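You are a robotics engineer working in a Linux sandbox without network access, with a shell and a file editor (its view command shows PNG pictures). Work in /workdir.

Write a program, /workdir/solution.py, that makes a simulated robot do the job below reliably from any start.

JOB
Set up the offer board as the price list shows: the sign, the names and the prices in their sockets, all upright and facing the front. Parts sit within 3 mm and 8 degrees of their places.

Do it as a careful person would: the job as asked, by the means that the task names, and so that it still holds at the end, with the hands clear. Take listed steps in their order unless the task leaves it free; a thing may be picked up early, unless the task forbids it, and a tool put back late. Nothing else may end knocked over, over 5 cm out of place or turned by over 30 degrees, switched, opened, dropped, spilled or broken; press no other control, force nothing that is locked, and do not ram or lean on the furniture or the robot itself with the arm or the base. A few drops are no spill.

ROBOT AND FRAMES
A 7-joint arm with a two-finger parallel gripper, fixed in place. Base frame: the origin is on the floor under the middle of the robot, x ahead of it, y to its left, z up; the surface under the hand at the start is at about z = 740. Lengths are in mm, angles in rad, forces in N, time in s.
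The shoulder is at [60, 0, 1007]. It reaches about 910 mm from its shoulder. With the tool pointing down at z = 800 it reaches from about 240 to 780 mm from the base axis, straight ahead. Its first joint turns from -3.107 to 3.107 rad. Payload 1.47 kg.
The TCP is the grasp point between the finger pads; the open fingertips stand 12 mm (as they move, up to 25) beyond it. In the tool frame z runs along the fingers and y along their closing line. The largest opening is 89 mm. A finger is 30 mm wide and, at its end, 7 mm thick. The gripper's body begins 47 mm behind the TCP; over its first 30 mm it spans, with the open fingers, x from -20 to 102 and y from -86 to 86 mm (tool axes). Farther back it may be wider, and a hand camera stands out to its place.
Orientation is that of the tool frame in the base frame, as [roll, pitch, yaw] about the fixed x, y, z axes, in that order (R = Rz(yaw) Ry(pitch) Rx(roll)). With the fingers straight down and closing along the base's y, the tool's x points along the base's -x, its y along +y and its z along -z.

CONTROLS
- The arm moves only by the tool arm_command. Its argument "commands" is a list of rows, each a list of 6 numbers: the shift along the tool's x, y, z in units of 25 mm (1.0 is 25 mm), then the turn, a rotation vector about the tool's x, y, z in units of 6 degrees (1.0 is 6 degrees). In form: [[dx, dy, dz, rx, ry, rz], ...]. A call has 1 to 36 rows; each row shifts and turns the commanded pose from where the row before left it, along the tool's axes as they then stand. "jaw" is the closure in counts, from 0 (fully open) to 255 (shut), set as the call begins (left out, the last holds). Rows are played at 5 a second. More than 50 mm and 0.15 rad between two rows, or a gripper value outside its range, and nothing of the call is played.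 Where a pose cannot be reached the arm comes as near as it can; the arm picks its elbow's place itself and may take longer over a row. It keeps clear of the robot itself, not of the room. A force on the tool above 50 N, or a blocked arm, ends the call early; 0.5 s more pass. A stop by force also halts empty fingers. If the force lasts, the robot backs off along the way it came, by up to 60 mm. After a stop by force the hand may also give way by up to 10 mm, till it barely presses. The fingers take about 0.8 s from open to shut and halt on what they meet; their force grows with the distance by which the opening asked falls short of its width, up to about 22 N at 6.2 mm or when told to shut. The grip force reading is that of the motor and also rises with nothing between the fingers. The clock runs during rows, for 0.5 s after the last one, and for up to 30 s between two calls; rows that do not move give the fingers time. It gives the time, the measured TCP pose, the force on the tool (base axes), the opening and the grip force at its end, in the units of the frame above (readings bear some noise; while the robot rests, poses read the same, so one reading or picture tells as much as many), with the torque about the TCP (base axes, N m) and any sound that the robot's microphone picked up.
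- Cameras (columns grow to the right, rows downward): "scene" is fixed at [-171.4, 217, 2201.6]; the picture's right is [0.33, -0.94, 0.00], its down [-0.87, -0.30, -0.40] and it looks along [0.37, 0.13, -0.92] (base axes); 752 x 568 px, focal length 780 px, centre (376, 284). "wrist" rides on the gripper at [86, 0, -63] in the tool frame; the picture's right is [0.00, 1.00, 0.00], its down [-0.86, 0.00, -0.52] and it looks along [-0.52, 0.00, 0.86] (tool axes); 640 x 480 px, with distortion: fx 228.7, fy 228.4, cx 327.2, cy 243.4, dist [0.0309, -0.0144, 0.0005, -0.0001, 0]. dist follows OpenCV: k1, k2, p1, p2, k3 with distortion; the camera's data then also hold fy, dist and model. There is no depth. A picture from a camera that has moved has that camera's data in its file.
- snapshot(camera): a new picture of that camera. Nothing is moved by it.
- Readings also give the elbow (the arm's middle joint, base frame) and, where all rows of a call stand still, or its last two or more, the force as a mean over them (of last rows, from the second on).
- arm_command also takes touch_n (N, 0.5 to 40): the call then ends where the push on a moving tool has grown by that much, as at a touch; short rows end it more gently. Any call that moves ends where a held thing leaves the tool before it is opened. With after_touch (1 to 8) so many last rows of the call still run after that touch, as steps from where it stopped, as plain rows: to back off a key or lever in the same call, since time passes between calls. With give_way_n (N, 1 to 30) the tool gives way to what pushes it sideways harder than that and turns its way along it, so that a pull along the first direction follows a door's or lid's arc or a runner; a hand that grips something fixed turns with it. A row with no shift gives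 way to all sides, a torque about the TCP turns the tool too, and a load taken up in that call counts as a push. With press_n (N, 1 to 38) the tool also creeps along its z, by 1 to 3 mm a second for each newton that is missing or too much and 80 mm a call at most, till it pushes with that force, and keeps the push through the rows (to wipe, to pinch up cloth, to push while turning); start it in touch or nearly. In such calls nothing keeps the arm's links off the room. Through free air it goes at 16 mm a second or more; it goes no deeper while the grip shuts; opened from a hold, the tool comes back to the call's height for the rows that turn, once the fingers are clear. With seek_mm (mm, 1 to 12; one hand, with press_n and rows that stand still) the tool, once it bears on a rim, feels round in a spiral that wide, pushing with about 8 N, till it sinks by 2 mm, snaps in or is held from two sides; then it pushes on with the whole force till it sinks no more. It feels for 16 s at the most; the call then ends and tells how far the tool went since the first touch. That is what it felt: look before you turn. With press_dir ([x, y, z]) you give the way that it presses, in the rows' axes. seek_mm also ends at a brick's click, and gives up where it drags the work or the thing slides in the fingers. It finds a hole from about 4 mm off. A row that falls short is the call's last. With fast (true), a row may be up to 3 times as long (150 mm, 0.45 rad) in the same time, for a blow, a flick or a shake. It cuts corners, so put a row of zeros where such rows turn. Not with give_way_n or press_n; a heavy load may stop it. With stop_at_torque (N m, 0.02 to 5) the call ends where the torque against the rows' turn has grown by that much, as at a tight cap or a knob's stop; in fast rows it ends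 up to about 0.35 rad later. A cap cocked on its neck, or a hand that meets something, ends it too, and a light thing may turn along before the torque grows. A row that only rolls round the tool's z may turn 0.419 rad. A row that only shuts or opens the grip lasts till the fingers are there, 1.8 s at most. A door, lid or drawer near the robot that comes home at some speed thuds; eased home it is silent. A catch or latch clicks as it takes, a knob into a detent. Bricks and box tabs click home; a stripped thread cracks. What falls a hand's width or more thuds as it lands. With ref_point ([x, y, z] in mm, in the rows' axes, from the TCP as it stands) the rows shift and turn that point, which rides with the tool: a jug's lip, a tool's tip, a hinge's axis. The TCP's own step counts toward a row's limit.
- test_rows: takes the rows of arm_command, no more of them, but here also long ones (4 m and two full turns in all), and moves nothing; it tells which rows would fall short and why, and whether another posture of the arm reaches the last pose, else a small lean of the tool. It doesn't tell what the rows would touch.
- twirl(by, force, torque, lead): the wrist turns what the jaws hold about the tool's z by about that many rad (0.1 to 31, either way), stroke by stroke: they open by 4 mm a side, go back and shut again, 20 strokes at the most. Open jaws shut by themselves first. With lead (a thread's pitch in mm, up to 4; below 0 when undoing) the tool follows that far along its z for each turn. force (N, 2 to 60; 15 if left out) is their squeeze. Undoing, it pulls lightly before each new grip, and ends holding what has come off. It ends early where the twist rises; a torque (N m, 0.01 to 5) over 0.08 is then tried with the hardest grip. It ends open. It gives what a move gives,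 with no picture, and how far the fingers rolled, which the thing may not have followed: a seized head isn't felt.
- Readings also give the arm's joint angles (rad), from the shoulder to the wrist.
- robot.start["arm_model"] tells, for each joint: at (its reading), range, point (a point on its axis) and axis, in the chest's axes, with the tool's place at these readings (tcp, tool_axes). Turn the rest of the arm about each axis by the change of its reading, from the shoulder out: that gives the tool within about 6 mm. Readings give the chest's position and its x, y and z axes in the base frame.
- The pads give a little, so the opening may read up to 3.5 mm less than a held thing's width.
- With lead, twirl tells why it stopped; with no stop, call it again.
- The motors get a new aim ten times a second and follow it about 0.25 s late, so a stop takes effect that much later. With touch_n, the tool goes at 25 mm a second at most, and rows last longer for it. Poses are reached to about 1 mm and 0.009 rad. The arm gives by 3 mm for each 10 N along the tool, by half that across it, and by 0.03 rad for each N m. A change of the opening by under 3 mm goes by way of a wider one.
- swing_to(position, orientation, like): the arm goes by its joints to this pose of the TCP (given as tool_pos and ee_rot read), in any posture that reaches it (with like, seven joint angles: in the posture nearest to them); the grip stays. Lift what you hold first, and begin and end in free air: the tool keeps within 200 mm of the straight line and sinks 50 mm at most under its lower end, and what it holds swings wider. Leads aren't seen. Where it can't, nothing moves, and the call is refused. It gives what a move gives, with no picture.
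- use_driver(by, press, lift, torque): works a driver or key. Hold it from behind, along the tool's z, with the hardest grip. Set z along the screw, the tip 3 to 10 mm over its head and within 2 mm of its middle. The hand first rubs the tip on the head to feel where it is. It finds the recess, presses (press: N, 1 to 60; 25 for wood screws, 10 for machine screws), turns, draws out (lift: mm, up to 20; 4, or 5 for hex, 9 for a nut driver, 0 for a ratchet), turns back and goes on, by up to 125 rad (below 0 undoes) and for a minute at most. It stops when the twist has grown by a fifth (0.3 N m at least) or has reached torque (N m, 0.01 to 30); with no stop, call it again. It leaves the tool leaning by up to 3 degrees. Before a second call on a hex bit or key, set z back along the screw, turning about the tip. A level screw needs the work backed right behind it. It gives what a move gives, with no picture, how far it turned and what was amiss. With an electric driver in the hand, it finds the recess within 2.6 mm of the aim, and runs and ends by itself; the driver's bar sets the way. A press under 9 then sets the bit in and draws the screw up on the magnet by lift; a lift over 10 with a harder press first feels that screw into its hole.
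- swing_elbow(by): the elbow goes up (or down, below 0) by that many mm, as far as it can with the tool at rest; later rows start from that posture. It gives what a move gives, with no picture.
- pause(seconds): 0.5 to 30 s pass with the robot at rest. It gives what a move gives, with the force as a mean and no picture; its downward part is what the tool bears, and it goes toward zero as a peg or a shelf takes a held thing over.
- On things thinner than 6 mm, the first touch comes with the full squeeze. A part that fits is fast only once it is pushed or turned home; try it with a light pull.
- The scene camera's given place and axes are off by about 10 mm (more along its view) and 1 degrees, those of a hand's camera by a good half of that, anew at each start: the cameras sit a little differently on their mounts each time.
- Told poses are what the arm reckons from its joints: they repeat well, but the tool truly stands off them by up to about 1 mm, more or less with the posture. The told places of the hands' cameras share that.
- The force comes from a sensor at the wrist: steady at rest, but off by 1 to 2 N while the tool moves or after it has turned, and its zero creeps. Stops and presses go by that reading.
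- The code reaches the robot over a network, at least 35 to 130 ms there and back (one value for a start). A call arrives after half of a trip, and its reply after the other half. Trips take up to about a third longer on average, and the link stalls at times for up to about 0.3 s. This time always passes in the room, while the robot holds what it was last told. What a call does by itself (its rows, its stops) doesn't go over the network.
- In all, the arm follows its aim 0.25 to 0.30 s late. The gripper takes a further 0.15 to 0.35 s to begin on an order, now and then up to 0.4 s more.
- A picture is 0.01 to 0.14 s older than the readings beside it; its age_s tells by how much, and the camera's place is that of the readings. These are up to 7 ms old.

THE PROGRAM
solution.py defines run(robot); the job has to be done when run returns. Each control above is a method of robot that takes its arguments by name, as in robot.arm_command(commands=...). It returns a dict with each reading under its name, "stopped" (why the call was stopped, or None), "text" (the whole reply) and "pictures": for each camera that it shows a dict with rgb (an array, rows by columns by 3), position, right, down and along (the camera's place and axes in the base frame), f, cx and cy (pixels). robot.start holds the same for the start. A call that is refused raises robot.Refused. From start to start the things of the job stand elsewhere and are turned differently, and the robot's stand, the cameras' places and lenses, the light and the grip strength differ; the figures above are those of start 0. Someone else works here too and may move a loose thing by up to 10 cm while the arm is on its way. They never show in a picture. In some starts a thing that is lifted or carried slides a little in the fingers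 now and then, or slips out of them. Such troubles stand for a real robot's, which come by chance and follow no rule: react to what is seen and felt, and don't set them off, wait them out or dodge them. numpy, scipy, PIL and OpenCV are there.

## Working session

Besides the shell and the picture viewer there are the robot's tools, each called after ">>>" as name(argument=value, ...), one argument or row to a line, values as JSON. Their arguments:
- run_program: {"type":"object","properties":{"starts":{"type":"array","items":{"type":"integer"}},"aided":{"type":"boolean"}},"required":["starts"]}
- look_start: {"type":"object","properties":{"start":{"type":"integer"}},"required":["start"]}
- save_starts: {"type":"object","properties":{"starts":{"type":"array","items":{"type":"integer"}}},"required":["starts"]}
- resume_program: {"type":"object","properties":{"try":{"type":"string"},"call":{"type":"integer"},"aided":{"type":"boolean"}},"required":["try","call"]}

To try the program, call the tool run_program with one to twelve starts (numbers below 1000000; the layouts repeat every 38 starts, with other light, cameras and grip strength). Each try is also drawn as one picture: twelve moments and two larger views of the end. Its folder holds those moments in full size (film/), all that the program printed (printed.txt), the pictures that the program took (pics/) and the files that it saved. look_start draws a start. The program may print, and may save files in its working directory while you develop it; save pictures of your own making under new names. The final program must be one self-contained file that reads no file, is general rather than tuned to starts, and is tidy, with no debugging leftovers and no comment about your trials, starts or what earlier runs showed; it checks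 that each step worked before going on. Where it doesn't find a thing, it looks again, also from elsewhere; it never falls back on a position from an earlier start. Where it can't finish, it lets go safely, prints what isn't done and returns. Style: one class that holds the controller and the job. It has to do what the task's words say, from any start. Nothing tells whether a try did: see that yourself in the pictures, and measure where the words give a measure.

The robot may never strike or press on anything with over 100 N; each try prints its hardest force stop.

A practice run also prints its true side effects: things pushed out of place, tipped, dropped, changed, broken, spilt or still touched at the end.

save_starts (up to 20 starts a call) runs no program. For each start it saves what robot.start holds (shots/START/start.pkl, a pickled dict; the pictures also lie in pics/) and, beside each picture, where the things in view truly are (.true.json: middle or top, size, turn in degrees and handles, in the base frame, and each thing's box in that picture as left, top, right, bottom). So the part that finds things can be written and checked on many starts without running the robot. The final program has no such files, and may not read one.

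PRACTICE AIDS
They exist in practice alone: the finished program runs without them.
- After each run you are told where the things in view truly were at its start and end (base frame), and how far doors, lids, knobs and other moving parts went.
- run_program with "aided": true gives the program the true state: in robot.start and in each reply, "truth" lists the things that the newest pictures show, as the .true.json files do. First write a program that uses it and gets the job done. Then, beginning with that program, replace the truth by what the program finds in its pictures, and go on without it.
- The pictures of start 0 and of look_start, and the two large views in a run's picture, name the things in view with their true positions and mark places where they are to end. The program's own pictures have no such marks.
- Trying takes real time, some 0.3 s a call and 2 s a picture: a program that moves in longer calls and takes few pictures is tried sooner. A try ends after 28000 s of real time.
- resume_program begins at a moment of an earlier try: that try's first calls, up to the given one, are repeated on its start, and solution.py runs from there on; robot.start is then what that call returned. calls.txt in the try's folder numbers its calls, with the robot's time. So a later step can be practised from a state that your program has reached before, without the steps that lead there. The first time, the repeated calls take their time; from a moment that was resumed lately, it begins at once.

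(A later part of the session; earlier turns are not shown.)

```bash
cd /workdir; sed -n 1,620p src/40_job.py
```

```text
# ---------------------------------------------------------------- the controller and the job

class OfferBoardJob:
    def __init__(self, robot):
        self.robot = robot
        self.reading = robot.start
        self.opening = OPEN
        self.held = None
        self.mount, self.calibrated, self.wood = np.eye(4), False, None
        self.table_z = TABLE_Z
        self.board = self.stand = self.basket = None
        self.trays, self.parts, self.views = [], [], []
        self.strays, self.misses, self.misfits, self.last_seen = [], [], [], {}
        self.wanted = [None] * len(SOCKETS)

    # ------------------------------------------------------------ the arm

    @property
    def tool(self):
        return pose(self.reading["tool_pos"], Rotation.from_euler("xyz", self.reading["ee_rot"]).as_matrix())

    def forward(self, angles):
        """For rows of joint angles: the tool's pose, and a point on each joint's axis with that axis."""
        model, chest = self.robot.start["arm_model"], np.array(self.robot.start["chest position"])
        axes, shift, points, ways = np.tile(np.eye(3), (len(angles), 1, 1)), 0, [], []
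        for point, way, change in zip(model["point"] + chest, unit(np.array(model["axis"])), (angles - model["at"]).T):
            points.append(axes @ point + shift)
            ways.append(axes @ way)
            axes = Rotation.from_rotvec(ways[-1] * change[:, None]).as_matrix() @ axes
            shift = points[-1] - axes @ point
        tool_axes_at_start = Rotation.from_matrix(np.array(model["tool_axes"]).T).as_matrix()
        return pose(axes @ (model["tcp"] + chest) + shift, axes @ tool_axes_at_start), np.stack(points, 1), np.stack(ways, 1)

    def inverse(self, tools, slack=0.0):
        """Joint angles with the elbow up for poses of the tool, and whether they reach those with room to spare.
        Some slack gives up a part of that room, so that what was planned may turn out a little differently."""
        azimuth = np.radians(heading(tools[:, :3, 3] - 200 * tools[:, :3, 2] - SHOULDER))
        angles, free = np.tile([0, 0.3, 0, 1.7, 0, 1.1, 0], (len(tools), 1)), [0, 1, 3, 4, 5, 6]
        angles[:, 0], angles[:, 6] = azimuth, azimuth - np.radians(heading(tools[:, :3, 1]) + 90)
        for _ in range(25):
            reached, points, ways = self.forward(angles)
            error = np.c_[(tools - reached)[:, :3, 3] / 300,
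                          Rotation.from_matrix(tools[:, :3, :3] @ np.swapaxes(reached[:, :3, :3], 1, 2)).as_rotvec()]
            if abs(error).max() < 1e-3:
                break
            slopes = np.concatenate([np.cross(ways, reached[:, None, :3, 3] - points) / 300, ways], 2)[:, free]
            step = np.linalg.solve(slopes @ np.swapaxes(slopes, 1, 2) + 1e-3 * np.eye(6), slopes @ error[..., None])[..., 0]
            angles[:, free] += step / np.maximum(1, abs(step).max(1) / 0.4)[:, None]
        angles[:, 6] = (angles[:, 6] + np.pi) % (2 * np.pi) - np.pi
        low, high = (np.array(self.robot.start["arm_model"]["range"]) + (0.1, -0.1)).T
        low[3], high[3] = STRETCHED, FOLDED
        within = ((angles > low - slack) & (angles < high + slack)).all(1)
        clear = np.linalg.norm(np.stack([points[:, 5], tools[:, :3, 3]])[..., :2] - MAST, axis=2).min(0) > 190 - 100 * slack
        return angles, within & clear & (abs(error).max(1) < 3e-3)

    def reachable(self, tools, obstacles, slack=0.0):
        """Which poses the arm reaches with its forearm and wrist clear of the obstacles, and the joint angles."""
        angles, good = self.inverse(tools, slack)
        points = self.forward(angles)[1]
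        limb = np.stack([(points[:, 3] + points[:, 5]) / 2, points[:, 5], points[:, 6]], 1)
        for frame, half in obstacles:
            good &= box_distance(limb, frame, half).min(1) > 65 - 100 * slack
        return good, angles

    def carried(self, opening=None):
        """The hand and what it holds, as boxes in the tool's frame. A part may slide down by half its height."""
        if self.held is not None:
            half = HALF[self.held.kind]
            return hand_boxes(self.held.width) + [(shifted(self.held.in_hand, slide * Z), half) for slide in (0, half[2])]
        return hand_boxes(self.opening if opening is None else opening)

    def rows_through(self, waypoints, stride=40.0):
        rows, here = [], self.tool
        for goal in waypoints:
            step = step_between(here, goal)
            count = int(max(np.linalg.norm(step[:3]) / stride, np.linalg.norm(step[3:]) / 0.14)) + 1
            poses = [nudged(here, step * k / count) for k in range(count + 1)]
            rows += [(step_between(a, b) / np.repeat((25, np.radians(6)), 3)).tolist() for a, b in zip(poses, poses[1:])]
            here = goal
        return rows

    def play(self, rows, **options):
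        """Plays rows and tells whether a touch ended them. Anything else that stops the arm is a mishap."""
        for first in range(0, len(rows), 36):
            self.reading = self.robot.arm_command(commands=rows[first:first + 36], **options)
            stopped = self.reading["stopped"] or ""
            if self.held is not None and (self.reading["grip_width"] < self.held.width - 6 or "left the tool" in stopped):
                self.strays.append((self.held.kind, self.tool[:3, 3]))
                self.held = None
                raise RuntimeError("the part slipped out of the fingers")
            if stopped and "touch_n" not in options:
                raise RuntimeError(f"the arm was stopped: {stopped}")
            if stopped:
                return True
        return False

    def move(self, *waypoints, stride=40.0, **options):
        return self.play(self.rows_through(waypoints, stride), **options)

    def set_opening(self, opening):
        if abs(opening - self.opening) > 0.5:
            still = 2 + int(abs(opening - self.reading["grip_width"]) / 25)
            self.opening = opening
            self.play([[0.0] * 6] * still, jaw=int(np.clip(round((OPEN - opening) / 0.347), 0, 255)))

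    def route(self, goal, angles):
        """Waypoints to a pose: up, across as low as is safe for what stands about, and down, all within easy reach."""
        start, now = self.tool, np.array(self.reading["joint angles"])
        count = int(max(abs(angles - now).max() / 0.11, apart(start, goal)[0] / 30)) + 2
        path = self.forward(np.linspace(now, angles, count))[0]
        path[:, 2, 3] = np.linspace(start[2, 3], goal[2, 3], count)
        path[0], path[-1] = start, goal
        obstacles, carried = self.obstacles() + self.airspace(), self.carried()
        for _ in range(15):
            low = np.arange(count)
            while len(low):
                low = low[(clearance(path[low], carried, obstacles) < 15) & (path[low, 2, 3] < self.table_z + 480)]
                path[low, 2, 3] += 10
            heights = path[:, 2, 3]
            path[:, 2, 3] = np.minimum(np.maximum.accumulate(heights), np.maximum.accumulate(heights[::-1])[::-1])
            elbow = self.inverse(path)[0][:, 3]
            outward = 1.0 * (elbow > FOLDED + 0.05) - (elbow < STRETCHED + 0.15)
            if not outward.any():
                break
            path[:, :3, 3] += 12 * outward[:, None] * unit((path[:, :3, 3] - SHOULDER) * (1, 1, 0))
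        heights = path[:, 2, 3]
        neighbours = np.maximum(np.r_[heights[1:], 0], np.r_[0, heights[:-1]])
        path[:, 2, 3] = neighbours.clip(heights, heights + 12)
        return path

    def playable(self, rows):
        return "would fall short" not in self.robot.test_rows(commands=rows)

    def travel(self, goal, descend=True):
        """Goes to a pose, or stays above it at a height that is safe for the way there."""
        angles, good = self.inverse(goal[None], SLACK)
        for attempt in range(3 if good[0] else 0):
            if attempt or (self.held is None and abs(self.reading["joint angles"][2]) > TWISTED):
                self.untangle()
            path = self.route(goal, angles[0])
            end = goal if descend else path[-1]
            rows = self.rows_through([path[0], *path, path[-1], end, end])
            while rows and self.playable(rows[:36]):
                self.play(rows[:36])
                rows = rows[36:]
            if not rows:
                return
        self.misses.append(goal)
        raise RuntimeError("there is no way to a pose")

    def untangle(self):
        """Brings the arm into an easy posture, high over the table."""
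        self.log("UNTANGLE", np.array(self.reading["joint angles"]))  # DEV
        rise = self.rows_through([shifted(self.tool, max(self.table_z + 280 - self.tool[2, 3], 0) * Z)])
        if self.playable(rise):
            self.play(rise)
        for azimuth in np.clip(heading(self.tool[:3, 3] - SHOULDER) + np.array([0, -35, 35]), -45, 65):
            for radius, tilt in ((430, 0), (540, 30), (330, 0)):
                with contextlib.suppress(self.robot.Refused):
                    return self.swing(pose(polar(radius, azimuth, self.table_z + 420), tool_axes(azimuth, tilt)))

    def missed(self, tools):
        """How often each pose has been aimed for in vain, since a part was last taken or at the socket being filled."""
        return sum((differences(tools, miss) < 15 for miss in self.misses + self.misfits), np.zeros(len(tools)))

    def swing(self, goal):
        low, high = np.array(self.robot.start["arm_model"]["range"]).T
        self.reading = self.robot.swing_to(position=goal[:3, 3].tolist(),
                                           orientation=Rotation.from_matrix(goal[:3, :3]).as_euler("xyz").tolist(),
                                           like=np.clip(self.inverse(goal[None])[0][0], low, high).tolist())
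        if self.reading["stopped"]:
            raise RuntimeError(f"the arm was stopped: {self.reading['stopped']}")

    # ------------------------------------------------------------ what stands on the table

    def furniture(self):
        """The board, the price list and the basket, as boxes."""
        boxes = [] if self.board is None else board_boxes(self.board)
        if self.stand is not None:
            boxes += [box(self.stand @ SHEET, (-SHEET_HALF_WIDTH - 3, -3, -12), (SHEET_HALF_WIDTH + 3, SHEET_HEIGHT + 3, 3)),
                      box(self.stand, (-SHEET_HALF_WIDTH, 60, 0), (SHEET_HALF_WIDTH, 190, 100))]
        if self.basket is not None:
            x, y, z = BASKET
            boxes += [box(self.basket, (-x - 2, -y - 2, 0), (x + 2, y + 2, z + 3)),
                      box(self.basket, (25 - x, 25 - y, 0), (x - 25, y - 25, z + 55))]
        return boxes

    def part_boxes(self, but=None):
        return [(part.pose, HALF[part.kind]) for part in self.parts if part is not but]

    def obstacles(self, but=None):
        boxes = [box(pose(self.table_z * Z), (-1500, -1500, -50), (1500, 1500, 0))] + self.furniture() + self.part_boxes(but)
        boxes += [] if self.board is None else peg_boxes(self.board)
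        for tray in self.trays:
            x, y = tray.half
            boxes.append(box(tray.pose, (-x, -y, 0), (x, y, TRAY_FLOOR)))
            for side in (-1, 1):
                boxes += [box(tray.pose, (side * x, -y, 0), (side * (x - 5), y, TRAY_RIM)),
                          box(tray.pose, (-x, side * y, 0), (x, side * (y - 5), TRAY_RIM))]
        return boxes

    def raised(self, but=None):
        """The obstacles that stand up from the table and from the floors of the trays."""
        return [(frame, half) for frame, half in self.obstacles(but)[1:] if half[2] > TRAY_FLOOR / 2]

    def airspace(self):
        """Room that a travelling hand keeps out of, as things may have been moved since they were seen."""
        boxes = [box(pose(self.table_z * Z), (-1500, -1500, 0), (1500, 1500, 48))]
        if self.board is not None:
            boxes.append(box(self.board, (-BOARD_HALF_WIDTH - 50, -120, 0), (BOARD_HALF_WIDTH + 50, 150, STEPS[3][2])))
        return boxes

    @staticmethod
    def room_for(kind, frames, boxes):
        """The least gap between a part, at one pose or at each of several, and the boxes."""
        return clearance(frames.reshape(-1, 4, 4), [(np.eye(4), HALF[kind])], boxes).reshape(frames.shape[:-2])

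    def ground(self, point):
        """The height of the table or the tray at a place."""
        inside = any((abs(apply(np.linalg.inv(tray.pose), point)[:2]) < tray.half).all() for tray in self.trays)
        return self.table_z + TRAY_FLOOR * inside

    def inland(self, points):
        """How far places lie inside the outline of all the known things, and so surely on the table."""
        things = np.concatenate([apply(frame, CORNERS * half) for frame, half in self.obstacles()[1:]])
        hull = cv2.convexHull(things[:, :2].astype(np.float32))
        return np.array([cv2.pointPolygonTest(hull, (float(x), float(y)), True) for x, y, _ in points])

    def socket_pose(self, socket, board=None):
        kind, x, y, top, depth = SOCKETS[socket]
        return (self.board if board is None else board) @ pose((x, y, top - depth + HALF[kind][2]))

    def entry_pose(self, socket, board=None):
        """How a part goes into its socket: at the end of the arm's reach it leans towards the robot, as the play allows."""
        kind, *_, depth = SOCKETS[socket]
        seat, pivot = self.socket_pose(socket, board), pose((depth / 2 - HALF[kind][2]) * Z)
        way = seat[:3, 3] + 350 * Z - SHOULDER
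        lean = np.clip((np.linalg.norm(way) - WRIST_REACH) / 5, 0, 7) * round(unit(way * (1, 1, 0)) @ seat[:3, 1])
        return seat @ pivot @ pose(axes=turn(X, lean)) @ np.linalg.inv(pivot)

    def seated(self, socket):
        return next((part for part in self.parts if part.socket == socket), None)

    # ------------------------------------------------------------ seeing

    def snapshot(self):
        view = make_view(self.robot.snapshot(camera="wrist")["pictures"]["wrist"], self.tool, self.reading["grip_width"])
        self.keep_state()  # DEV
        self.aim_view(view)
        return view

    def aim_view(self, view):
        """Gives the view the camera's calibrated pose and masks the hand."""
        view.pose = view.told @ self.mount
        hand = hand_boxes(view.opening, view.tool)[:10] + [box(view.tool, (-26, -51, -53), (28, 51, -47))]
        view.valid = view.framed & ~cover(view, hand, 1.5 if self.calibrated else 8)

    def look(self, kinds=("sign", "name", "digit")):
        """Takes a picture and brings the board and the parts up to date with it."""
        view = self.snapshot()
        view.maps = colours(view, wood_tint(view, self.wood))
        view.board = self.track_board(view)
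        for kind in kinds:
            self.track_parts(view, kind)
        return view

    def hiders(self, view, but=None):
        held = [] if self.held is None else [(view.tool @ self.held.in_hand, HALF[self.held.kind] + 3)]
        return self.part_boxes(but) + held

    def vantage(self, point, way, distance):
< truncated lines 274-390 >
...0.01, 0.01, 0.01)]

        fit = least_squares(misfit, np.zeros(10), x_scale="jac")
        self.log("calibrate", len(sightings), np.sqrt(np.mean(fit.fun ** 2)).round(2), fit.x[:6] * [1, 1, 1, 1e3, 1e3, 1e3])  # DEV
        if np.sqrt(np.mean(fit.fun ** 2)) > 0.35:
            return False
        self.mount, self.calibrated = nudged(self.mount, fit.x), True
        self.board = nudged(start, np.r_[fit.x[6:9], 0, 0, fit.x[9]])
        self.table_z = self.board[2, 3]
        return True

    # ------------------------------------------------------------ seeing the parts

    @staticmethod
    def share_in_sight(view, frame, kind, hiders):
        points = apply(frame, PART_EDGES[kind][:, 0] * 0.8)
        points = points[points[:, 2] >= frame[2, 3]]
        return np.mean(in_sight(view, points) & ~screened(points, view.pose[:3, 3], hiders))

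    def fit_part(self, view, kind, start, hiders):
        """Fits a resting part to a view. Gives the pose, a score of nearly 2 at best, and the support of its edges."""
        up = abs(start[2, :3])
        start = shifted(start, (self.ground(start[:3, 3]) + up @ HALF[kind] - start[2, 3]) * Z)
        frame, support, _ = fit_pose(start, [view], [view.plain], lambda _, frame: part_edges(view, frame, kind, hiders),
                                     np.r_[6 - 5.7 * up, 0.003 + 0.2 * up], (4, 3, 2, 2, 1.5))
        return levelled(frame), support + outline_scores(view, view.image, kind, frame[:3, :3], frame[None, :3, 3])[0], support

    def note(self, part, view, frame, score, hiders):
        """Adds a sighting to what is known of a part: its pose, its label and which way round it is."""
        frame = min((frame @ flip for flip in FLIPS), key=lambda other: apart(part.pose, other)[1])
        distance = np.linalg.norm((frame - view.pose)[:3, 3])
        moved = apart(part.pose, frame)[0] > 5
        if moved or distance < 1.3 * part.distance:
            part.pose, part.distance = frame, distance
        part.score = score if moved else max(score, part.score)
        if score > 1.3:
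            part.votes += read_part(view, frame, part.kind, hiders)
        votes = part.votes + 0.1 * np.array([[(part.pose @ flip)[2, 2]] for flip in FLIPS])
        flip, label = np.unravel_index(votes.argmax(), votes.shape)
        part.pose, part.votes = part.pose @ FLIPS[flip], part.votes[np.arange(4) ^ flip]
        sure = part.votes[0, label] > 0.8 and part.votes[0, label] - np.delete(part.votes, label).max() > 0.45
        part.label = LABELS[part.kind][label] if sure else None
        self.last_seen[part.label] = part.pose[:3, 3]

    def edge_fit(self, views, kind, start, spread, reaches, but=None):
        """Fits a part that may lie any way. Gives the pose, the support of its edges and their number."""
        hiders = self.furniture() + self.hiders(views[0], but)
        return fit_pose(start, views, [shade(view, PLAIN_CHANNELS[kind]) for view in views],
                        lambda view, frame: part_edges(view, frame, kind, hiders), spread, reaches)

    def shows(self, view, part):
        """How well a view bears out the pose of a part on the board or leaning; None if too little of it is in sight."""
        frame = part.pose if part.socket is None else self.socket_pose(part.socket, view.board)
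        _, support, count = self.edge_fit([view], part.kind, frame, (0.35, 0.35, 0.2, 0.002, 0.002, 0.004), (3, 2, 1.5), part)
        self.log("  shows", part.label, round(support, 2), count)  # DEV
        return support if count > 15 else None

    def forget(self, part):
        self.parts = [other for other in self.parts if other is not part]

    def lose(self, part):
        """Forgets a part and marks its place to be searched."""
        self.forget(part)
        self.strays.append((part.kind, part.pose[:3, 3]))

    def track_parts(self, view, kind):
        """Refits the loose parts of a kind, forgets those that are gone, and adds those that are new."""
        view.image = cv2.GaussianBlur(np.dstack([getattr(view.maps, kind), view.maps.bright]), (0, 0), 1.0)
        view.plain = shade(view, PLAIN_CHANNELS[kind])
        furniture, doubted, shaded = self.furniture(), [], []
        for part in [part for part in self.parts if part.kind == kind and part.socket is None]:
            hiders = furniture + self.hiders(view, part)
            distance = np.linalg.norm((part.pose - view.pose)[:3, 3])
            if distance > 600 or self.share_in_sight(view, part.pose, kind, hiders) < 0.8:
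                continue
            if part.propped:
                if distance < 260 and (self.shows(view, part) or 1) < 0.55:
                    self.lose(part)
                else:
                    self.note(part, view, part.pose, part.score, hiders)
                continue
            frame, score, support = self.fit_part(view, kind, part.pose, hiders)
            colour = sample(view.image, project(view, apply(part.pose, PART_EDGES[kind][:, 0] * 0.7)))[:, 0].mean()
            telling = colour < 0.15 or distance < max(1.1 * part.distance, 240)
            fair = score > (1.05 if support > 0.85 and part.label else 1.3)
            if fair:
                self.note(part, view, frame, score, hiders)
            if telling and not (score > 1.55 or fair and part.label):
                doubted.append(part)
                shaded += [part] * bool(score > 1.05 and part.score > 1.55)
        self.parts = [part for part in self.parts if not any(part is other for other in doubted)]
        for frame, score in self.new_sightings(view, kind):
            part = next((old for old in doubted if min(sum(apart(old.pose @ flip, frame)) for flip in FLIPS) < 15), None)
            if part is None:
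                part = new_part(kind, frame)
                part.looks = max([old.looks for old in doubted if apart(old.pose, frame)[0] < 25], default=0)
            doubted = [old for old in doubted if old is not part]
            part.distance = np.inf
            self.note(part, view, frame, score, furniture + self.hiders(view))
            self.parts.append(part)
            self.log("  new", kind, part.label, self.show(part.pose), round(score, 2), round(part.distance))  # DEV
        self.parts += [part for part in shaded if self.room_for(kind, part.pose, self.part_boxes()) > -4]
        for part in doubted:  # DEV
            self.log("  kept" if any(part is other for other in self.parts) else "  gone", kind, part.label, self.show(part.pose))  # DEV

    def new_sightings(self, view, kind):
        """Yields the pose and the score of each part that a patch of unexplained colour shows."""
        maps, level = view.maps, self.table_z + HALF[kind][2]
        seeds = {"sign": maps.red, "name": maps.white, "digit": maps.digit}[kind] > 0.5
        seeds = cv2.morphologyEx(seeds.astype(np.uint8), cv2.MORPH_CLOSE, np.ones((3, 3))) > 0
        seeds &= view.valid & ~cover(view, self.furniture(), 4) & ~cover(view, self.hiders(view), 5)
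        count, patches, stats, _ = cv2.connectedComponentsWithStats(seeds.astype(np.uint8))
        for index in sorted(range(1, count), key=lambda index: -stats[index, cv2.CC_STAT_AREA])[:40]:
            patch = (patches == index) & ~cover(view, self.hiders(view), 5)
            for _ in range(4):
                pixels = np.argwhere(patch)[:, ::-1]
                if len(pixels) < 12:
                    break
                middle = on_level(view, np.median(pixels, 0), level)[0]
                area = abs(np.linalg.det(np.diff(project(view, middle + [X, 0 * X, Y]), axis=0)))
                share = len(pixels) / area / (4 * HALF[kind][0] * HALF[kind][1])
                if not 0.3 < share < 25 or not self.on_table(view, middle, kind):
                    break
                if kind == "digit" and maps.red[patch].mean() > 0.7:
                    break
                hiders = self.furniture() + self.hiders(view)
                spread = pixels + np.r_[project(view, middle) - project(view, middle + HALF[kind][2] * Z)] * (kind == "name")
                starts = search_part(view, view.image, kind, np.r_[pixels, spread], self.ground(middle))
                frame, score, _ = max((self.fit_part(view, kind, start, hiders) for start in starts),
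                                      key=lambda fit: fit[1] + 0.15 * abs(fit[0][2, 2]))
                whole = self.share_in_sight(view, frame, kind, hiders) > 0.8
                if not whole or score < 0.9 or self.room_for(kind, frame, hiders) < -6:
                    break
                yield frame, score
                patch &= ~cover(view, [(frame, HALF[kind])], 5)

    def on_table(self, view, point, kind):
        """Whether a place is within reach, near enough to be seen well, and has the table or a tray round it."""
        if not 150 < np.linalg.norm((point - SHOULDER)[:2]) < 950 or np.linalg.norm(point - view.pose[:3, 3]) > 750:
            return False
        ring = np.r_[point[:2], self.table_z] + turn(Z, np.arange(0, 360, 15)) @ X * (HALF[kind][0] + 25)
        ring = ring[in_sight(view, ring) & ~screened(ring + Z, view.pose[:3, 3], self.furniture())]
        wood = sample(view.maps.wood, project(view, ring)) > 0.5
        return len(ring) > 3 and np.mean(wood | [self.ground(other) > self.table_z for other in ring]) > 0.3

    def unexplained(self, view, kind):
        """A map that is 1 where a kind's colour shows, -1 where it does not, and 0 where nothing can be told."""
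        maps, known = view.maps, self.furniture()[len(STEPS):] + self.part_boxes() + peg_boxes(self.board)
        colour = 0.55 * maps.grey + 0.45 * maps.white if kind == "name" else maps.digit
        colour = 2 * cv2.morphologyEx(colour, cv2.MORPH_CLOSE, np.ones((5, 5))) - 1
        if kind == "name":
            known += [box(self.board, (x - HALF[k][0], y - HALF[k][1], top - depth), (x + HALF[k][0], y + HALF[k][1], top - depth))
                      for k, x, y, top, depth in SOCKETS]
        return np.where(cover(view, known, 2), np.minimum(colour, 0), colour) * view.valid

    def odd_patches(self, view, kind, point):
        """Places near a point where a view shows more of a kind's colour than the known things account for."""
        seeds = cv2.morphologyEx(np.uint8(self.unexplained(view, kind) > 0.4), cv2.MORPH_OPEN, np.ones((3, 3)))
        _, _, stats, middles = cv2.connectedComponentsWithStats(seeds)
        eye, places = view.pose[:3, 3], []
        for area, pixel in zip(stats[1:, cv2.CC_STAT_AREA], middles[1:]):
            ray = np.linspace(eye, on_level(view, pixel, self.table_z)[0], 150)
            place = ray[np.argmax(np.min([box_distance(ray, *solid) for solid in self.obstacles()], 0) < 12)]
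            share = area * (np.linalg.norm(place - eye) / view.lens[0, 0]) ** 2 / (4 * HALF[kind][0] * HALF[kind][1])
            distance = np.linalg.norm((place - point)[:2])
            if 0.2 < share < 12 and distance < 330 and (self.inland([place])[0] > 0 or self.on_table(view, place, kind)):
                places.append((distance - 150 * min(share, 1), place))
        return [place for _, place in sorted(places, key=lambda entry: entry[0])]

    def pinpoint(self, kind, point):
        """Looks at a place from three sides for a part that may lie any way. Gives the part or None."""
        ways = np.array([(-0.7, -0.4, 1), (0.7, -0.4, 1), (0, 0.1, 1), (0.6, 0.5, 1), (-0.6, 0.5, 1)]) @ self.board[:3, :3].T
        ways = sorted(ways, key=lambda way: screened(point[None] + 5 * Z, point + 200 * way, self.furniture())[0])
        views = [self.look_at(point, way, 190 + HALF[kind][0], kinds=()) for way in ways[:3]]
        return self.work_out(kind, point, views)

    def work_out(self, kind, point, views):
        images = [cv2.GaussianBlur(self.unexplained(view, kind), (0, 0), 1.5) for view in views]
        fits = []
        for start in search_silhouettes(kind, views, images, point):
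            frame, support, count = self.edge_fit(views, kind, start, (3, 3, 3, 0.1, 0.1, 0.1), (5, 4, 3, 2, 2, 1.5))
            fits.append((support * (count > 30), silhouette_scores(frame[None], kind, views, images)[0], frame))
        support, filled, frame = max(fits, key=lambda fit: fit[0] + 0.5 * fit[1])
        self.log("  pinpoint", kind, self.show(frame), round(support, 2), round(filled, 2))  # DEV
        if support < 0.6 or self.room_for(kind, frame, self.obstacles()) < -14:
            return None
        part, hiders = new_part(kind, frame), self.furniture() + self.part_boxes()
        rest = self.ground(frame[:3, 3]) + abs(levelled(frame)[2, :3]) @ HALF[kind]
        part.propped = abs(frame[2, 3] - rest) > 3 or apart(frame, levelled(frame))[1] > 3
        for view in views:
            self.note(part, view, frame, 2.0, hiders)
        if part.label is None and support + filled / 2 < 0.8:
            return None
        self.parts.append(part)
        return part

    def hunt(self, kind, point):
        """Looks down on a place for a part of a kind, even if it is leaning or lies on the board."""
        self.set_opening(OPEN)
        view = self.look_at(np.r_[point[:2], self.table_z + 50 * self.over_board(point)], Z, 320)
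        self.parts = [part for part in self.parts if part.kind != kind or part.score > 1.55 or part.socket is not None
                      or np.linalg.norm((part.pose[:3, 3] - point)[:2]) > 150]
        for place in self.odd_patches(view, kind, point)[:2]:
            if self.pinpoint(kind, place):
                return

    # ------------------------------------------------------------ getting to know the table

    def survey_view(self, radius, azimuth, z, tilt):
        """Takes a picture from high up, or from where the hand is if the arm finds no way there."""
        if self.tool[2, 3] < 1140:
            self.move(shifted(self.tool, (1150 - self.tool[2, 3]) * Z))
        with contextlib.suppress(self.robot.Refused):
            self.swing(pose(polar(radius, azimuth, z), tool_axes(azimuth, tilt)))
        self.views.append(self.snapshot())
        return self.views[-1]

    def find_furniture(self):
        for view in self.views:
            self.aim_view(view)
            view.maps = colours(view, wood_tint(view, self.wood))
        middle, hiders = np.r_[self.board[:2, 3], self.table_z], board_boxes(self.board)
        self.stand, self.basket = find_list(self.views, middle, hiders), find_basket(self.views, middle, hiders)
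        self.trays = [tray for tray in (find_tray(self.views, colour, middle, hiders) for colour in TRAYS) if tray]
        self.log("furniture", [f if f is None else self.show(f) for f in (self.stand, self.basket)], len(self.trays))  # DEV

    def survey(self):
        """Finds the board and the furniture, calibrates the camera, reads the list and finds the parts."""
        sightings, self.views = [], []
        for number, (azimuth, tilt) in enumerate(((65, 28), (25, 28), (-15, 28), (-55, 35), (5, 45), (45, 45), (105, 35))):
            if number > 2 and sightings:
```

```bash
cd /workdir && sed -n 270,340p runs/043_start355022/calls.txt | tr '\n' ';'; cat pp.py
```

```text
270 481.1 s arm_command;271 481.2 s test_rows;272 485.7 s arm_command;273 485.8 s snapshot;274 487.3 s arm_command;275 490.9 s arm_command;276 492.5 s arm_command;277 492.6 s snapshot;278 494.4 s arm_command;279 496.4 s arm_command;280 498.0 s arm_command;281 499.5 s arm_command;282 499.6 s snapshot;283 500.4 s test_rows;284 506.0 s arm_command;285 506.0 s snapshot;286 507.3 s arm_command;287 510.3 s arm_command;288 512.0 s arm_command;289 513.2 s arm_command;290 513.3 s test_rows;291 516.6 s arm_command;292 518.0 s arm_command;293 519.0 s arm_command;294 521.3 s arm_command;295 521.4 s test_rows;296 524.6 s arm_command;297 524.6 s snapshot;298 525.1 s test_rows;299 528.5 s arm_command;300 528.5 s snapshot;301 555.8 s test_rows;302 558.9 s arm_command;303 559.0 s snapshot;304 559.2 s test_rows;305 563.0 s arm_command;306 563.0 s snapshot;307 563.4 s test_rows;308 566.3 s arm_command;309 566.4 s snapshot;310 566.6 s test_rows;311 569.6 s arm_command;312 569.6 s snapshot;313 569.9 s test_rows;314 572.6 s arm_command;315 572.7 s snapshot;316 572.9 s test_rows;317 579.2 s arm_command;318 579.3 s snapshot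;319 579.6 s test_rows;320 583.5 s arm_command;321 583.6 s snapshot;322 583.9 s test_rows;323 587.4 s arm_command;324 587.5 s snapshot;325 587.8 s test_rows;326 591.2 s arm_command;327 591.2 s snapshot;328 593.0 s arm_command;329 593.1 s test_rows;330 597.2 s arm_command;331 597.3 s snapshot;332 599.2 s arm_command;333 600.2 s arm_command;334 602.9 s arm_command;335 604.8 s arm_command;336 605.9 s arm_command;337 606.0 s test_rows;338 610.4 s arm_command;339 610.4 s snapshot;340 611.0 s test_rows;import sys,cv2,numpy as np,glob
ims=[]
for a in sys.argv[1:]:
    run,ks=a.split(':')
    for k in ks.split(','):
        im=cv2.imread(f'runs/{run}/pics/{int(k):03d}_wrist.png'); im=(255*(im/255.)**.8).astype(np.uint8)[80:480,120:540].copy()
        cv2.putText(im,run[9:]+':'+k,(5,20),0,.6,(0,255,0),2); ims.append(im)
while len(ims)%4: ims.append(np.zeros_like(ims[0]))
cv2.imwrite('tmp/a.png',np.vstack([np.hstack(ims[i:i+4]) for i in range(0,len(ims),4)]))
```

```bash
cd /workdir && sed -n 620,900p src/40_job.py
```

```text
            if number > 2 and sightings:
                break
            view = self.survey_view(440, azimuth, 1180, tilt)
            board = self.locate_board(view)
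            if board is not None:
                sightings.append((view, board))
                self.board = board
        if not sightings:
            raise RuntimeError("the offer board was not found")
        self.wood = table_tint(sightings)
        for number, aside in enumerate((-25, 25, 65, -65)):
            self.survey_view(500, heading(self.board[:3, 3] - SHOULDER) + aside, 1200, 58)
            if number > 0:
                self.find_furniture()
                if self.stand is not None and self.basket is not None:
                    break
        self.calibrate_on_board(sightings)
        self.find_furniture()
        self.read_prices()
        for view in self.views:
            if view.tool[2, 0] < 0.75:
                for kind in ("sign", "name", "digit"):
                    self.track_parts(view, kind)

    def calibrate_on_board(self, sightings):
        stations = ((85, 10, 215), (0, 32, 300), (-85, 5, 230), (-150, 0, 250), (-40, 25, 260), (40, 0, 280), (130, 10, 260),
                    (0, 15, 230), (-100, 15, 300), (60, 25, 320))
        for number, (yaw, tilt, height) in enumerate(stations):
            axes = tool_axes(heading(self.board[:3, 3] - SHOULDER) + yaw, tilt)
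            tool = pose(apply(self.board, (0, -20, 58 + height)) - axes @ CAMERA, axes)
            if not self.reachable(tool[None], self.obstacles())[0][0] or clearance(tool[None], self.carried(), self.obstacles()) < 30:
                continue
            with contextlib.suppress(RuntimeError):
                self.travel(tool)
            view = self.snapshot()
            board = self.locate_board(view, self.board)
            if board is not None:
                self.board = board
                sightings.append((view, board))
            if number >= 3 and any(self.calibrate(sightings[first:]) for first in range(len(sightings) - 3)):
                return
        raise RuntimeError("the camera could not be calibrated on the board")

    def read_prices(self):
        """Reads the list from the views so far, and from further ones while it is not found or not clear."""
        for aside in (0, -25, 25, -45, 45, None):
            labels = [None] if self.stand is None else read_list(self.views, self.stand)
            if None not in labels:
                self.wanted = labels + list(LABELS["sign"])
                return
            if aside is None:
                raise RuntimeError("the price list could not be read")
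            with contextlib.suppress(RuntimeError):
                if self.stand is None:
                    self.survey_view(560, heading(self.board[:3, 3] - SHOULDER) + aside, 1200, 50)
                else:
                    way = self.stand[:3, :3] @ turn(Z, aside) @ (0, -1, 1.2)
                    self.views.append(self.look_at(apply(self.stand @ SHEET, (0, 140, 0)), way, 350))
            self.find_furniture()

    # ------------------------------------------------------------ finding a part

    def examine(self, part):
        """Looks at a part from where its print is most likely to show."""
        top, front = part.pose[:3, 2], -part.pose[:3, 1]
        printed = front if part.kind == "sign" else top + front * 0.5 * (abs(top[2]) < 0.5 or top[2] < 0)
        aside = printed * (1, 1, 0)
        if np.linalg.norm(aside) < 0.3:
            aside = 0.25 * unit((SHOULDER - part.pose[:3, 3]) * (1, 1, 0))
        way = Z + turn(Z, (0, 30, -30, 180, 90, -90)[part.looks % 6]) @ aside * (0.8 + 0.1 * part.looks)
        part.looks += 1
        self.set_opening(OPEN)
        self.log("examine", part.kind, self.show(part.pose), part.looks)  # DEV
        self.look_at(part.pose[:3, 3], way, 200)

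    def litter(self):
        """A part that has come to lie on the board, where it may be in the way, or None."""
        while True:
            while self.strays:
                self.hunt(*self.strays.pop())
            part = next((part for part in self.parts if part.propped and not part.stuck
                         and self.over_board(part.pose[:3, 3])), None)
            if part is None or part.label is not None or part.looks >= 2:
                return part
            self.examine(part)

    def find(self, kind, label):
        """The part to move next on the way to one with the label. Unread parts are examined, and stood up if they
        lie so that they cannot be read; after that the table is searched anew."""
        places = [place for place in (self.last_seen.get(label), self.board[:3, 3]) if place is not None]
        around = np.concatenate([polar(radius, [0, -35, -70, 35, 65, 90], self.table_z) for radius in (420, 640)])
        places += list(around[self.inland(around) > -120])
        index = LABELS[kind].index(label)
        while (litter := self.litter()) is None:
            loose = [part for part in self.parts if part.kind == kind and part.socket is None and not part.stuck]
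            matches = [part for part in loose if part.label == label]
            unread = [part for part in loose if part.label is None and part.looks < 6]
            fallen = [part for part in loose if part.label is None and abs(part.pose[2, 2]) < 0.9 and part.score > 1.55]
            if matches:
                return min(matches, key=lambda part: np.linalg.norm((part.pose - self.board)[:2, 3]) - 300 * part.pose[2, 2])
            if fallen and not unread:
                return fallen[0]
            if not unread and not places:
                raise LookupError("it was not found where the fingers can take it")
            with contextlib.suppress(RuntimeError):
                if unread:
                    self.examine(min(unread, key=lambda part: part.looks - part.votes[:, index].max() + part.votes.max()
                                     - part.score + apart(part.pose, self.tool)[0] / 500))
                else:
                    self.hunt(kind, places.pop(0))
        return litter

    # ------------------------------------------------------------ planning a move

    def fits(self, tools, openings, obstacles, margin=2.0, slack=0.0):
        """Which poses the hand reaches and leaves, at the given openings, without touching anything."""
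        good = np.zeros(len(tools), bool)
        for opening in np.unique(openings):
            chosen = np.flatnonzero(openings == opening)
            for way in (tools, backed(tools, 30), shifted(tools, 30 * Z), backed(tools, 70)):
                if len(chosen):
                    chosen = chosen[clearance(way[chosen], hand_boxes(opening), obstacles) > margin]
            good[chosen] = True
        for way in (tools, backed(tools, 70), shifted(tools, 70 * Z)):
            if good.any():
                good[good] = self.reachable(way[good], obstacles, slack)[0]
        return good

    def takes(self, part, frame, costs, skew=(0, 0)):
        """Yields ways to take a part at a pose, cheapest first and some at a time: grips, tool poses, openings.

        With a skew (degrees of turn about the vertical, and of roll) the pads close at an angle to the part:
        they turn it into line, or hold it by two edges.
        """
        grips, obstacles, angle = all_grips(part.kind), self.obstacles(part), np.radians(np.hypot(*skew))
        order = np.argsort(costs)[:np.isfinite(costs).sum()]
        for chosen in filter(len, np.split(order, 60 * np.cumsum(1 + np.arange(24) // 3))):
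            tools = frame @ grips.poses[chosen]
            pads = pose(tools[:, :3, 3] + 15 * tools[:, :3, 2])
            turns = np.radians(skew[0] * Z + skew[1] * unit(np.cross(Z, tools[:, :3, 1])))
            tools = pads @ pose(axes=Rotation.from_rotvec(turns).as_matrix()) @ np.linalg.inv(pads) @ tools
            corners = np.linalg.inv(tools)[:, 1] @ frame @ np.c_[CORNERS * HALF[part.kind], np.ones(8)].T
            span = np.minimum(grips.widths[chosen] / np.cos(angle) + 38 * np.tan(angle), 2 * np.ceil(abs(corners).max(1)))
            roomy = self.fits(tools, span + 18, obstacles)
            good = roomy.copy()
            good[~roomy] = self.fits(tools[~roomy], span[~roomy] + 8, obstacles)
            ranks = np.argsort(costs[chosen] + 0.4 * ~roomy)
            ranks = ranks[good[ranks]]
            if len(ranks):
                yield chosen[ranks], tools[ranks], (span + np.where(roomy, 18, 8))[ranks]

    def first_move(self, part, takes, target):
        """The first of the takes whose grip also serves to set the part down at the target, or None."""
        grips, obstacles = all_grips(part.kind), self.obstacles(part)
        for chosen, tools, openings in takes:
            good = np.flatnonzero(self.fits(target @ grips.poses[chosen], grips.widths[chosen] + 8, obstacles, 3))
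            if len(good):
                grip = chosen[good[0]]
                return Record(tool=tools[good[0]], opening=openings[good[0]], grip=grips.poses[grip], width=grips.widths[grip],
                              target=target, socket=None)
        return None

    def resting_costs(self, kind, frame):
        return grip_costs(kind, frame, frame[2, 3] - abs(frame[2, :3]) @ HALF[kind])

    def socket_costs(self, kind, socket):
        """Only a grip near its middle holds a part true enough for its socket. One that has failed twice is given up."""
        grips = all_grips(kind)
        tools = self.entry_pose(socket) @ grips.poses
        failures = self.missed(tools) + self.missed(shifted(tools, 70 * Z))
        costs = 1.5 * grip_costs(kind, self.socket_pose(socket), self.table_z + SOCKETS[socket][3]) + (grips.widths > 20)
        return np.where((abs(grips.poses[:, 0, 3]) < HALF[kind][0] / 3 + 9) & (failures < 2), costs + 2 * failures, np.inf)

    def free_spots(self, part, near):
        """Open places on the table or in a tray, within easy reach, the best first."""
        spots = np.concatenate([polar(radius, np.arange(-80, 110, 1500 / radius), self.table_z + 11)
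                                for radius in range(320, 621, 25)])
        unsearched, inland = [(pose(place), np.array([30, 30, 300])) for _, place in self.strays], self.inland(spots)
        room = [np.min([box_distance(spots, frame, half) for frame, half in boxes], 0)
                for boxes in (self.raised(part) + unsearched, self.furniture() + self.part_boxes(part))]
        merit = np.minimum(room[1], 110) + np.minimum(inland, 100) / 2 - np.linalg.norm((spots - near)[:, :2], axis=1) / 8
        merit -= abs(np.linalg.norm((spots - SHOULDER)[:, :2], axis=1) - 460) / 5
        return spots[[index for index in np.argsort(-merit) if room[0][index] > 32 and inland[index] > 40]]

    def stops(self, part, axes, near):
        """Yields poses in which a part may be stood down for a new grip."""
        obstacles, used = self.raised(part), []
        for spot in self.free_spots(part, near):
            if len(used) < 8 and all(np.linalg.norm(spot - other) > 60 for other in used):
                yaws = heading(spot - SHOULDER) + np.array([0, 180, 45, -135, -45, 135, 90, -90])
                frames = pose((*spot[:2], self.ground(spot) + abs(axes[2]) @ HALF[part.kind]), turn(Z, yaws) @ axes)
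                frames = frames[self.room_for(part.kind, frames, obstacles) > 15]
                used += [spot] * bool(len(frames))
                yield from frames

    def into_socket(self, part, frame, costs, socket):
        """The move that takes a part at a pose straight into its socket, or None."""
        takes = self.takes(part, frame, costs + self.socket_costs(part.kind, socket))
        move = self.first_move(part, takes, self.entry_pose(socket))
        if move is not None:
            move.socket = socket
        return move

    def stopovers(self, part, frame, costs, axes, skew=(0, 0), most=None):
        """Yields moves that take a part at a pose and stand it down elsewhere, turned as the axes say."""
        takes = list(itertools.islice(self.takes(part, frame, costs + self.resting_costs(part.kind, pose(axes=axes)), skew), 2))
        for stop in itertools.islice(self.stops(part, axes, frame[:3, 3]), most if takes else 0):
            if sum(apart(stop, frame)) > 25 and (move := self.first_move(part, takes, stop)):
                yield move

    def leads_on(self, part, stop, socket):
        """Whether a part that is stood down so can next be set into its socket, or at least be stood upright."""
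        costs = all_grips(part.kind).costs + self.resting_costs(part.kind, stop)
        if stop[2, 2] < 0.5:
            return any(self.stopovers(part, stop, costs, UPRIGHT, most=16))
        return socket is None or self.into_socket(part, stop, costs, socket) is not None

    def plan(self, part, socket):
        """The next move for a part: into its socket, or upright, or so that it can be stood upright, or just into
        the open. With no socket it stays off the board. Gives None if the fingers cannot take it."""
        kind, tools = part.kind, part.pose @ all_grips(part.kind).poses
        costs = all_grips(kind).costs + self.resting_costs(kind, part.pose) + differences(backed(tools, 70), self.tool) / 500
        costs += 2 * (self.missed(tools) + self.missed(backed(tools, 70)))
        if socket is not None and (move := self.into_socket(part, part.pose, costs, socket)):
            return move
        helpful = [axes for axes in RESTS[:1 if part.pose[2, 2] > 0.5 else None]
                   if np.isfinite(self.resting_costs(kind, pose(axes=axes)) + self.resting_costs(kind, np.eye(4))).any()]
        for skews in SKEWS[:1 if part.socket is not None else 2 if part.propped or kind == "digit" else 3]:
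            for axes, skew in itertools.product(helpful, skews):
                for move in self.stopovers(part, part.pose, costs, axes, skew):
                    if self.leads_on(part, move.target, socket):
                        return move
            for axes, skew in itertools.product(RESTS, skews):
                for move in self.stopovers(part, part.pose, costs, axes, skew):
                    return move
        return None

    def slides(self, part):
        """Untried shifts by which a part can slide without meeting anything or falling, the shortest first."""
        half, obstacles, shifts = HALF[part.kind], self.obstacles(part), []
        lengths, depth = np.arange(0, 121, 3.0), abs(part.pose[2, :3]) @ half + 5
        for way in self.board[:3, :3] @ turn(Z, np.arange(0, 360, 45)) @ X:
            path = shifted(part.pose, lengths[:, None] * way)
            gaps = box_gaps(path[:, None], half[None], *map(np.array, zip(*obstacles)))[:, 0]
            free = (gaps > np.minimum(gaps[0], 0) - 2).all(1)
            ahead = path[:, :3, 3] + 10 * way
            free[1:] &= screened(ahead, ahead - depth * Z, obstacles)[1:]
            longest = lengths[np.logical_and.accumulate(free)].max()
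            if not self.missed(pose([part.pose[:3, 3] + 30 * way]))[0]:
                shifts += [length * way for length in {min(longest, 24), longest} if length >= 9]
        return sorted(shifts, key=np.linalg.norm)

    def stroke(self, part, slide):
        """The first and the last pose of the shut fingers as they push a part through a slide, or None."""
        way, own, obstacles, hand = unit(slide), [(part.pose, HALF[part.kind])], self.obstacles(part), hand_boxes(0)
        choices = grid(range(0, 360, 90), (0, 20, -20, 40), (0, -5, 5, -10, 10), (-4, 2, 8, 13))
        choices = choices[np.argsort(abs(choices[:, 1:] + (0, 0, 4)) @ (0.2, 1, 0.5))]
        axes = np.array([tool_axes(heading(way) + yaw, tilt) for yaw, tilt, _, _ in choices])
        tools = pose(part.pose[:3, 3] + choices[:, 2:] @ [np.cross(Z, way), Z] - fingertip(0) * axes[:, :, 2], axes)
        good = clearance(tools, hand[:6], own) < -4
        while (touching := clearance(tools, hand, own) < 4).any():
            tools[touching, :3, 3] -= 2 * way
        ends = shifted(tools, slide + 5 * way)
        for share, rise in itertools.product(np.linspace(0, 1, 6), (0, 30, 70)):
            if good.any():
                poses = shifted(tools[good] + share * (ends - tools)[good], rise * Z)
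                good[good] = clearance(poses, hand, obstacles if share else obstacles + own) > 1.5
        for poses in (tools, ends, shifted(tools, 70 * Z)):
            if good.any():
                good[good] = self.reachable(poses[good], obstacles)[0] & (self.missed(poses[good]) == 0)
        return (tools[good][0], ends[good][0]) if good.any() else None

    # ------------------------------------------------------------ handling a part

    def approach(self, part, socket, move):
        """Brings the open hand near a part and gives the move as planned anew from a look there, or None."""
        for _ in range(3):
            station, label = backed(move.tool, 70), part.label
            wide = clearance(station[None], hand_boxes(70), self.obstacles())[0] > 6
            self.set_opening(max(move.opening, 70) if wide else move.opening)
            if sum(apart(self.tool, station)) > 25:
```

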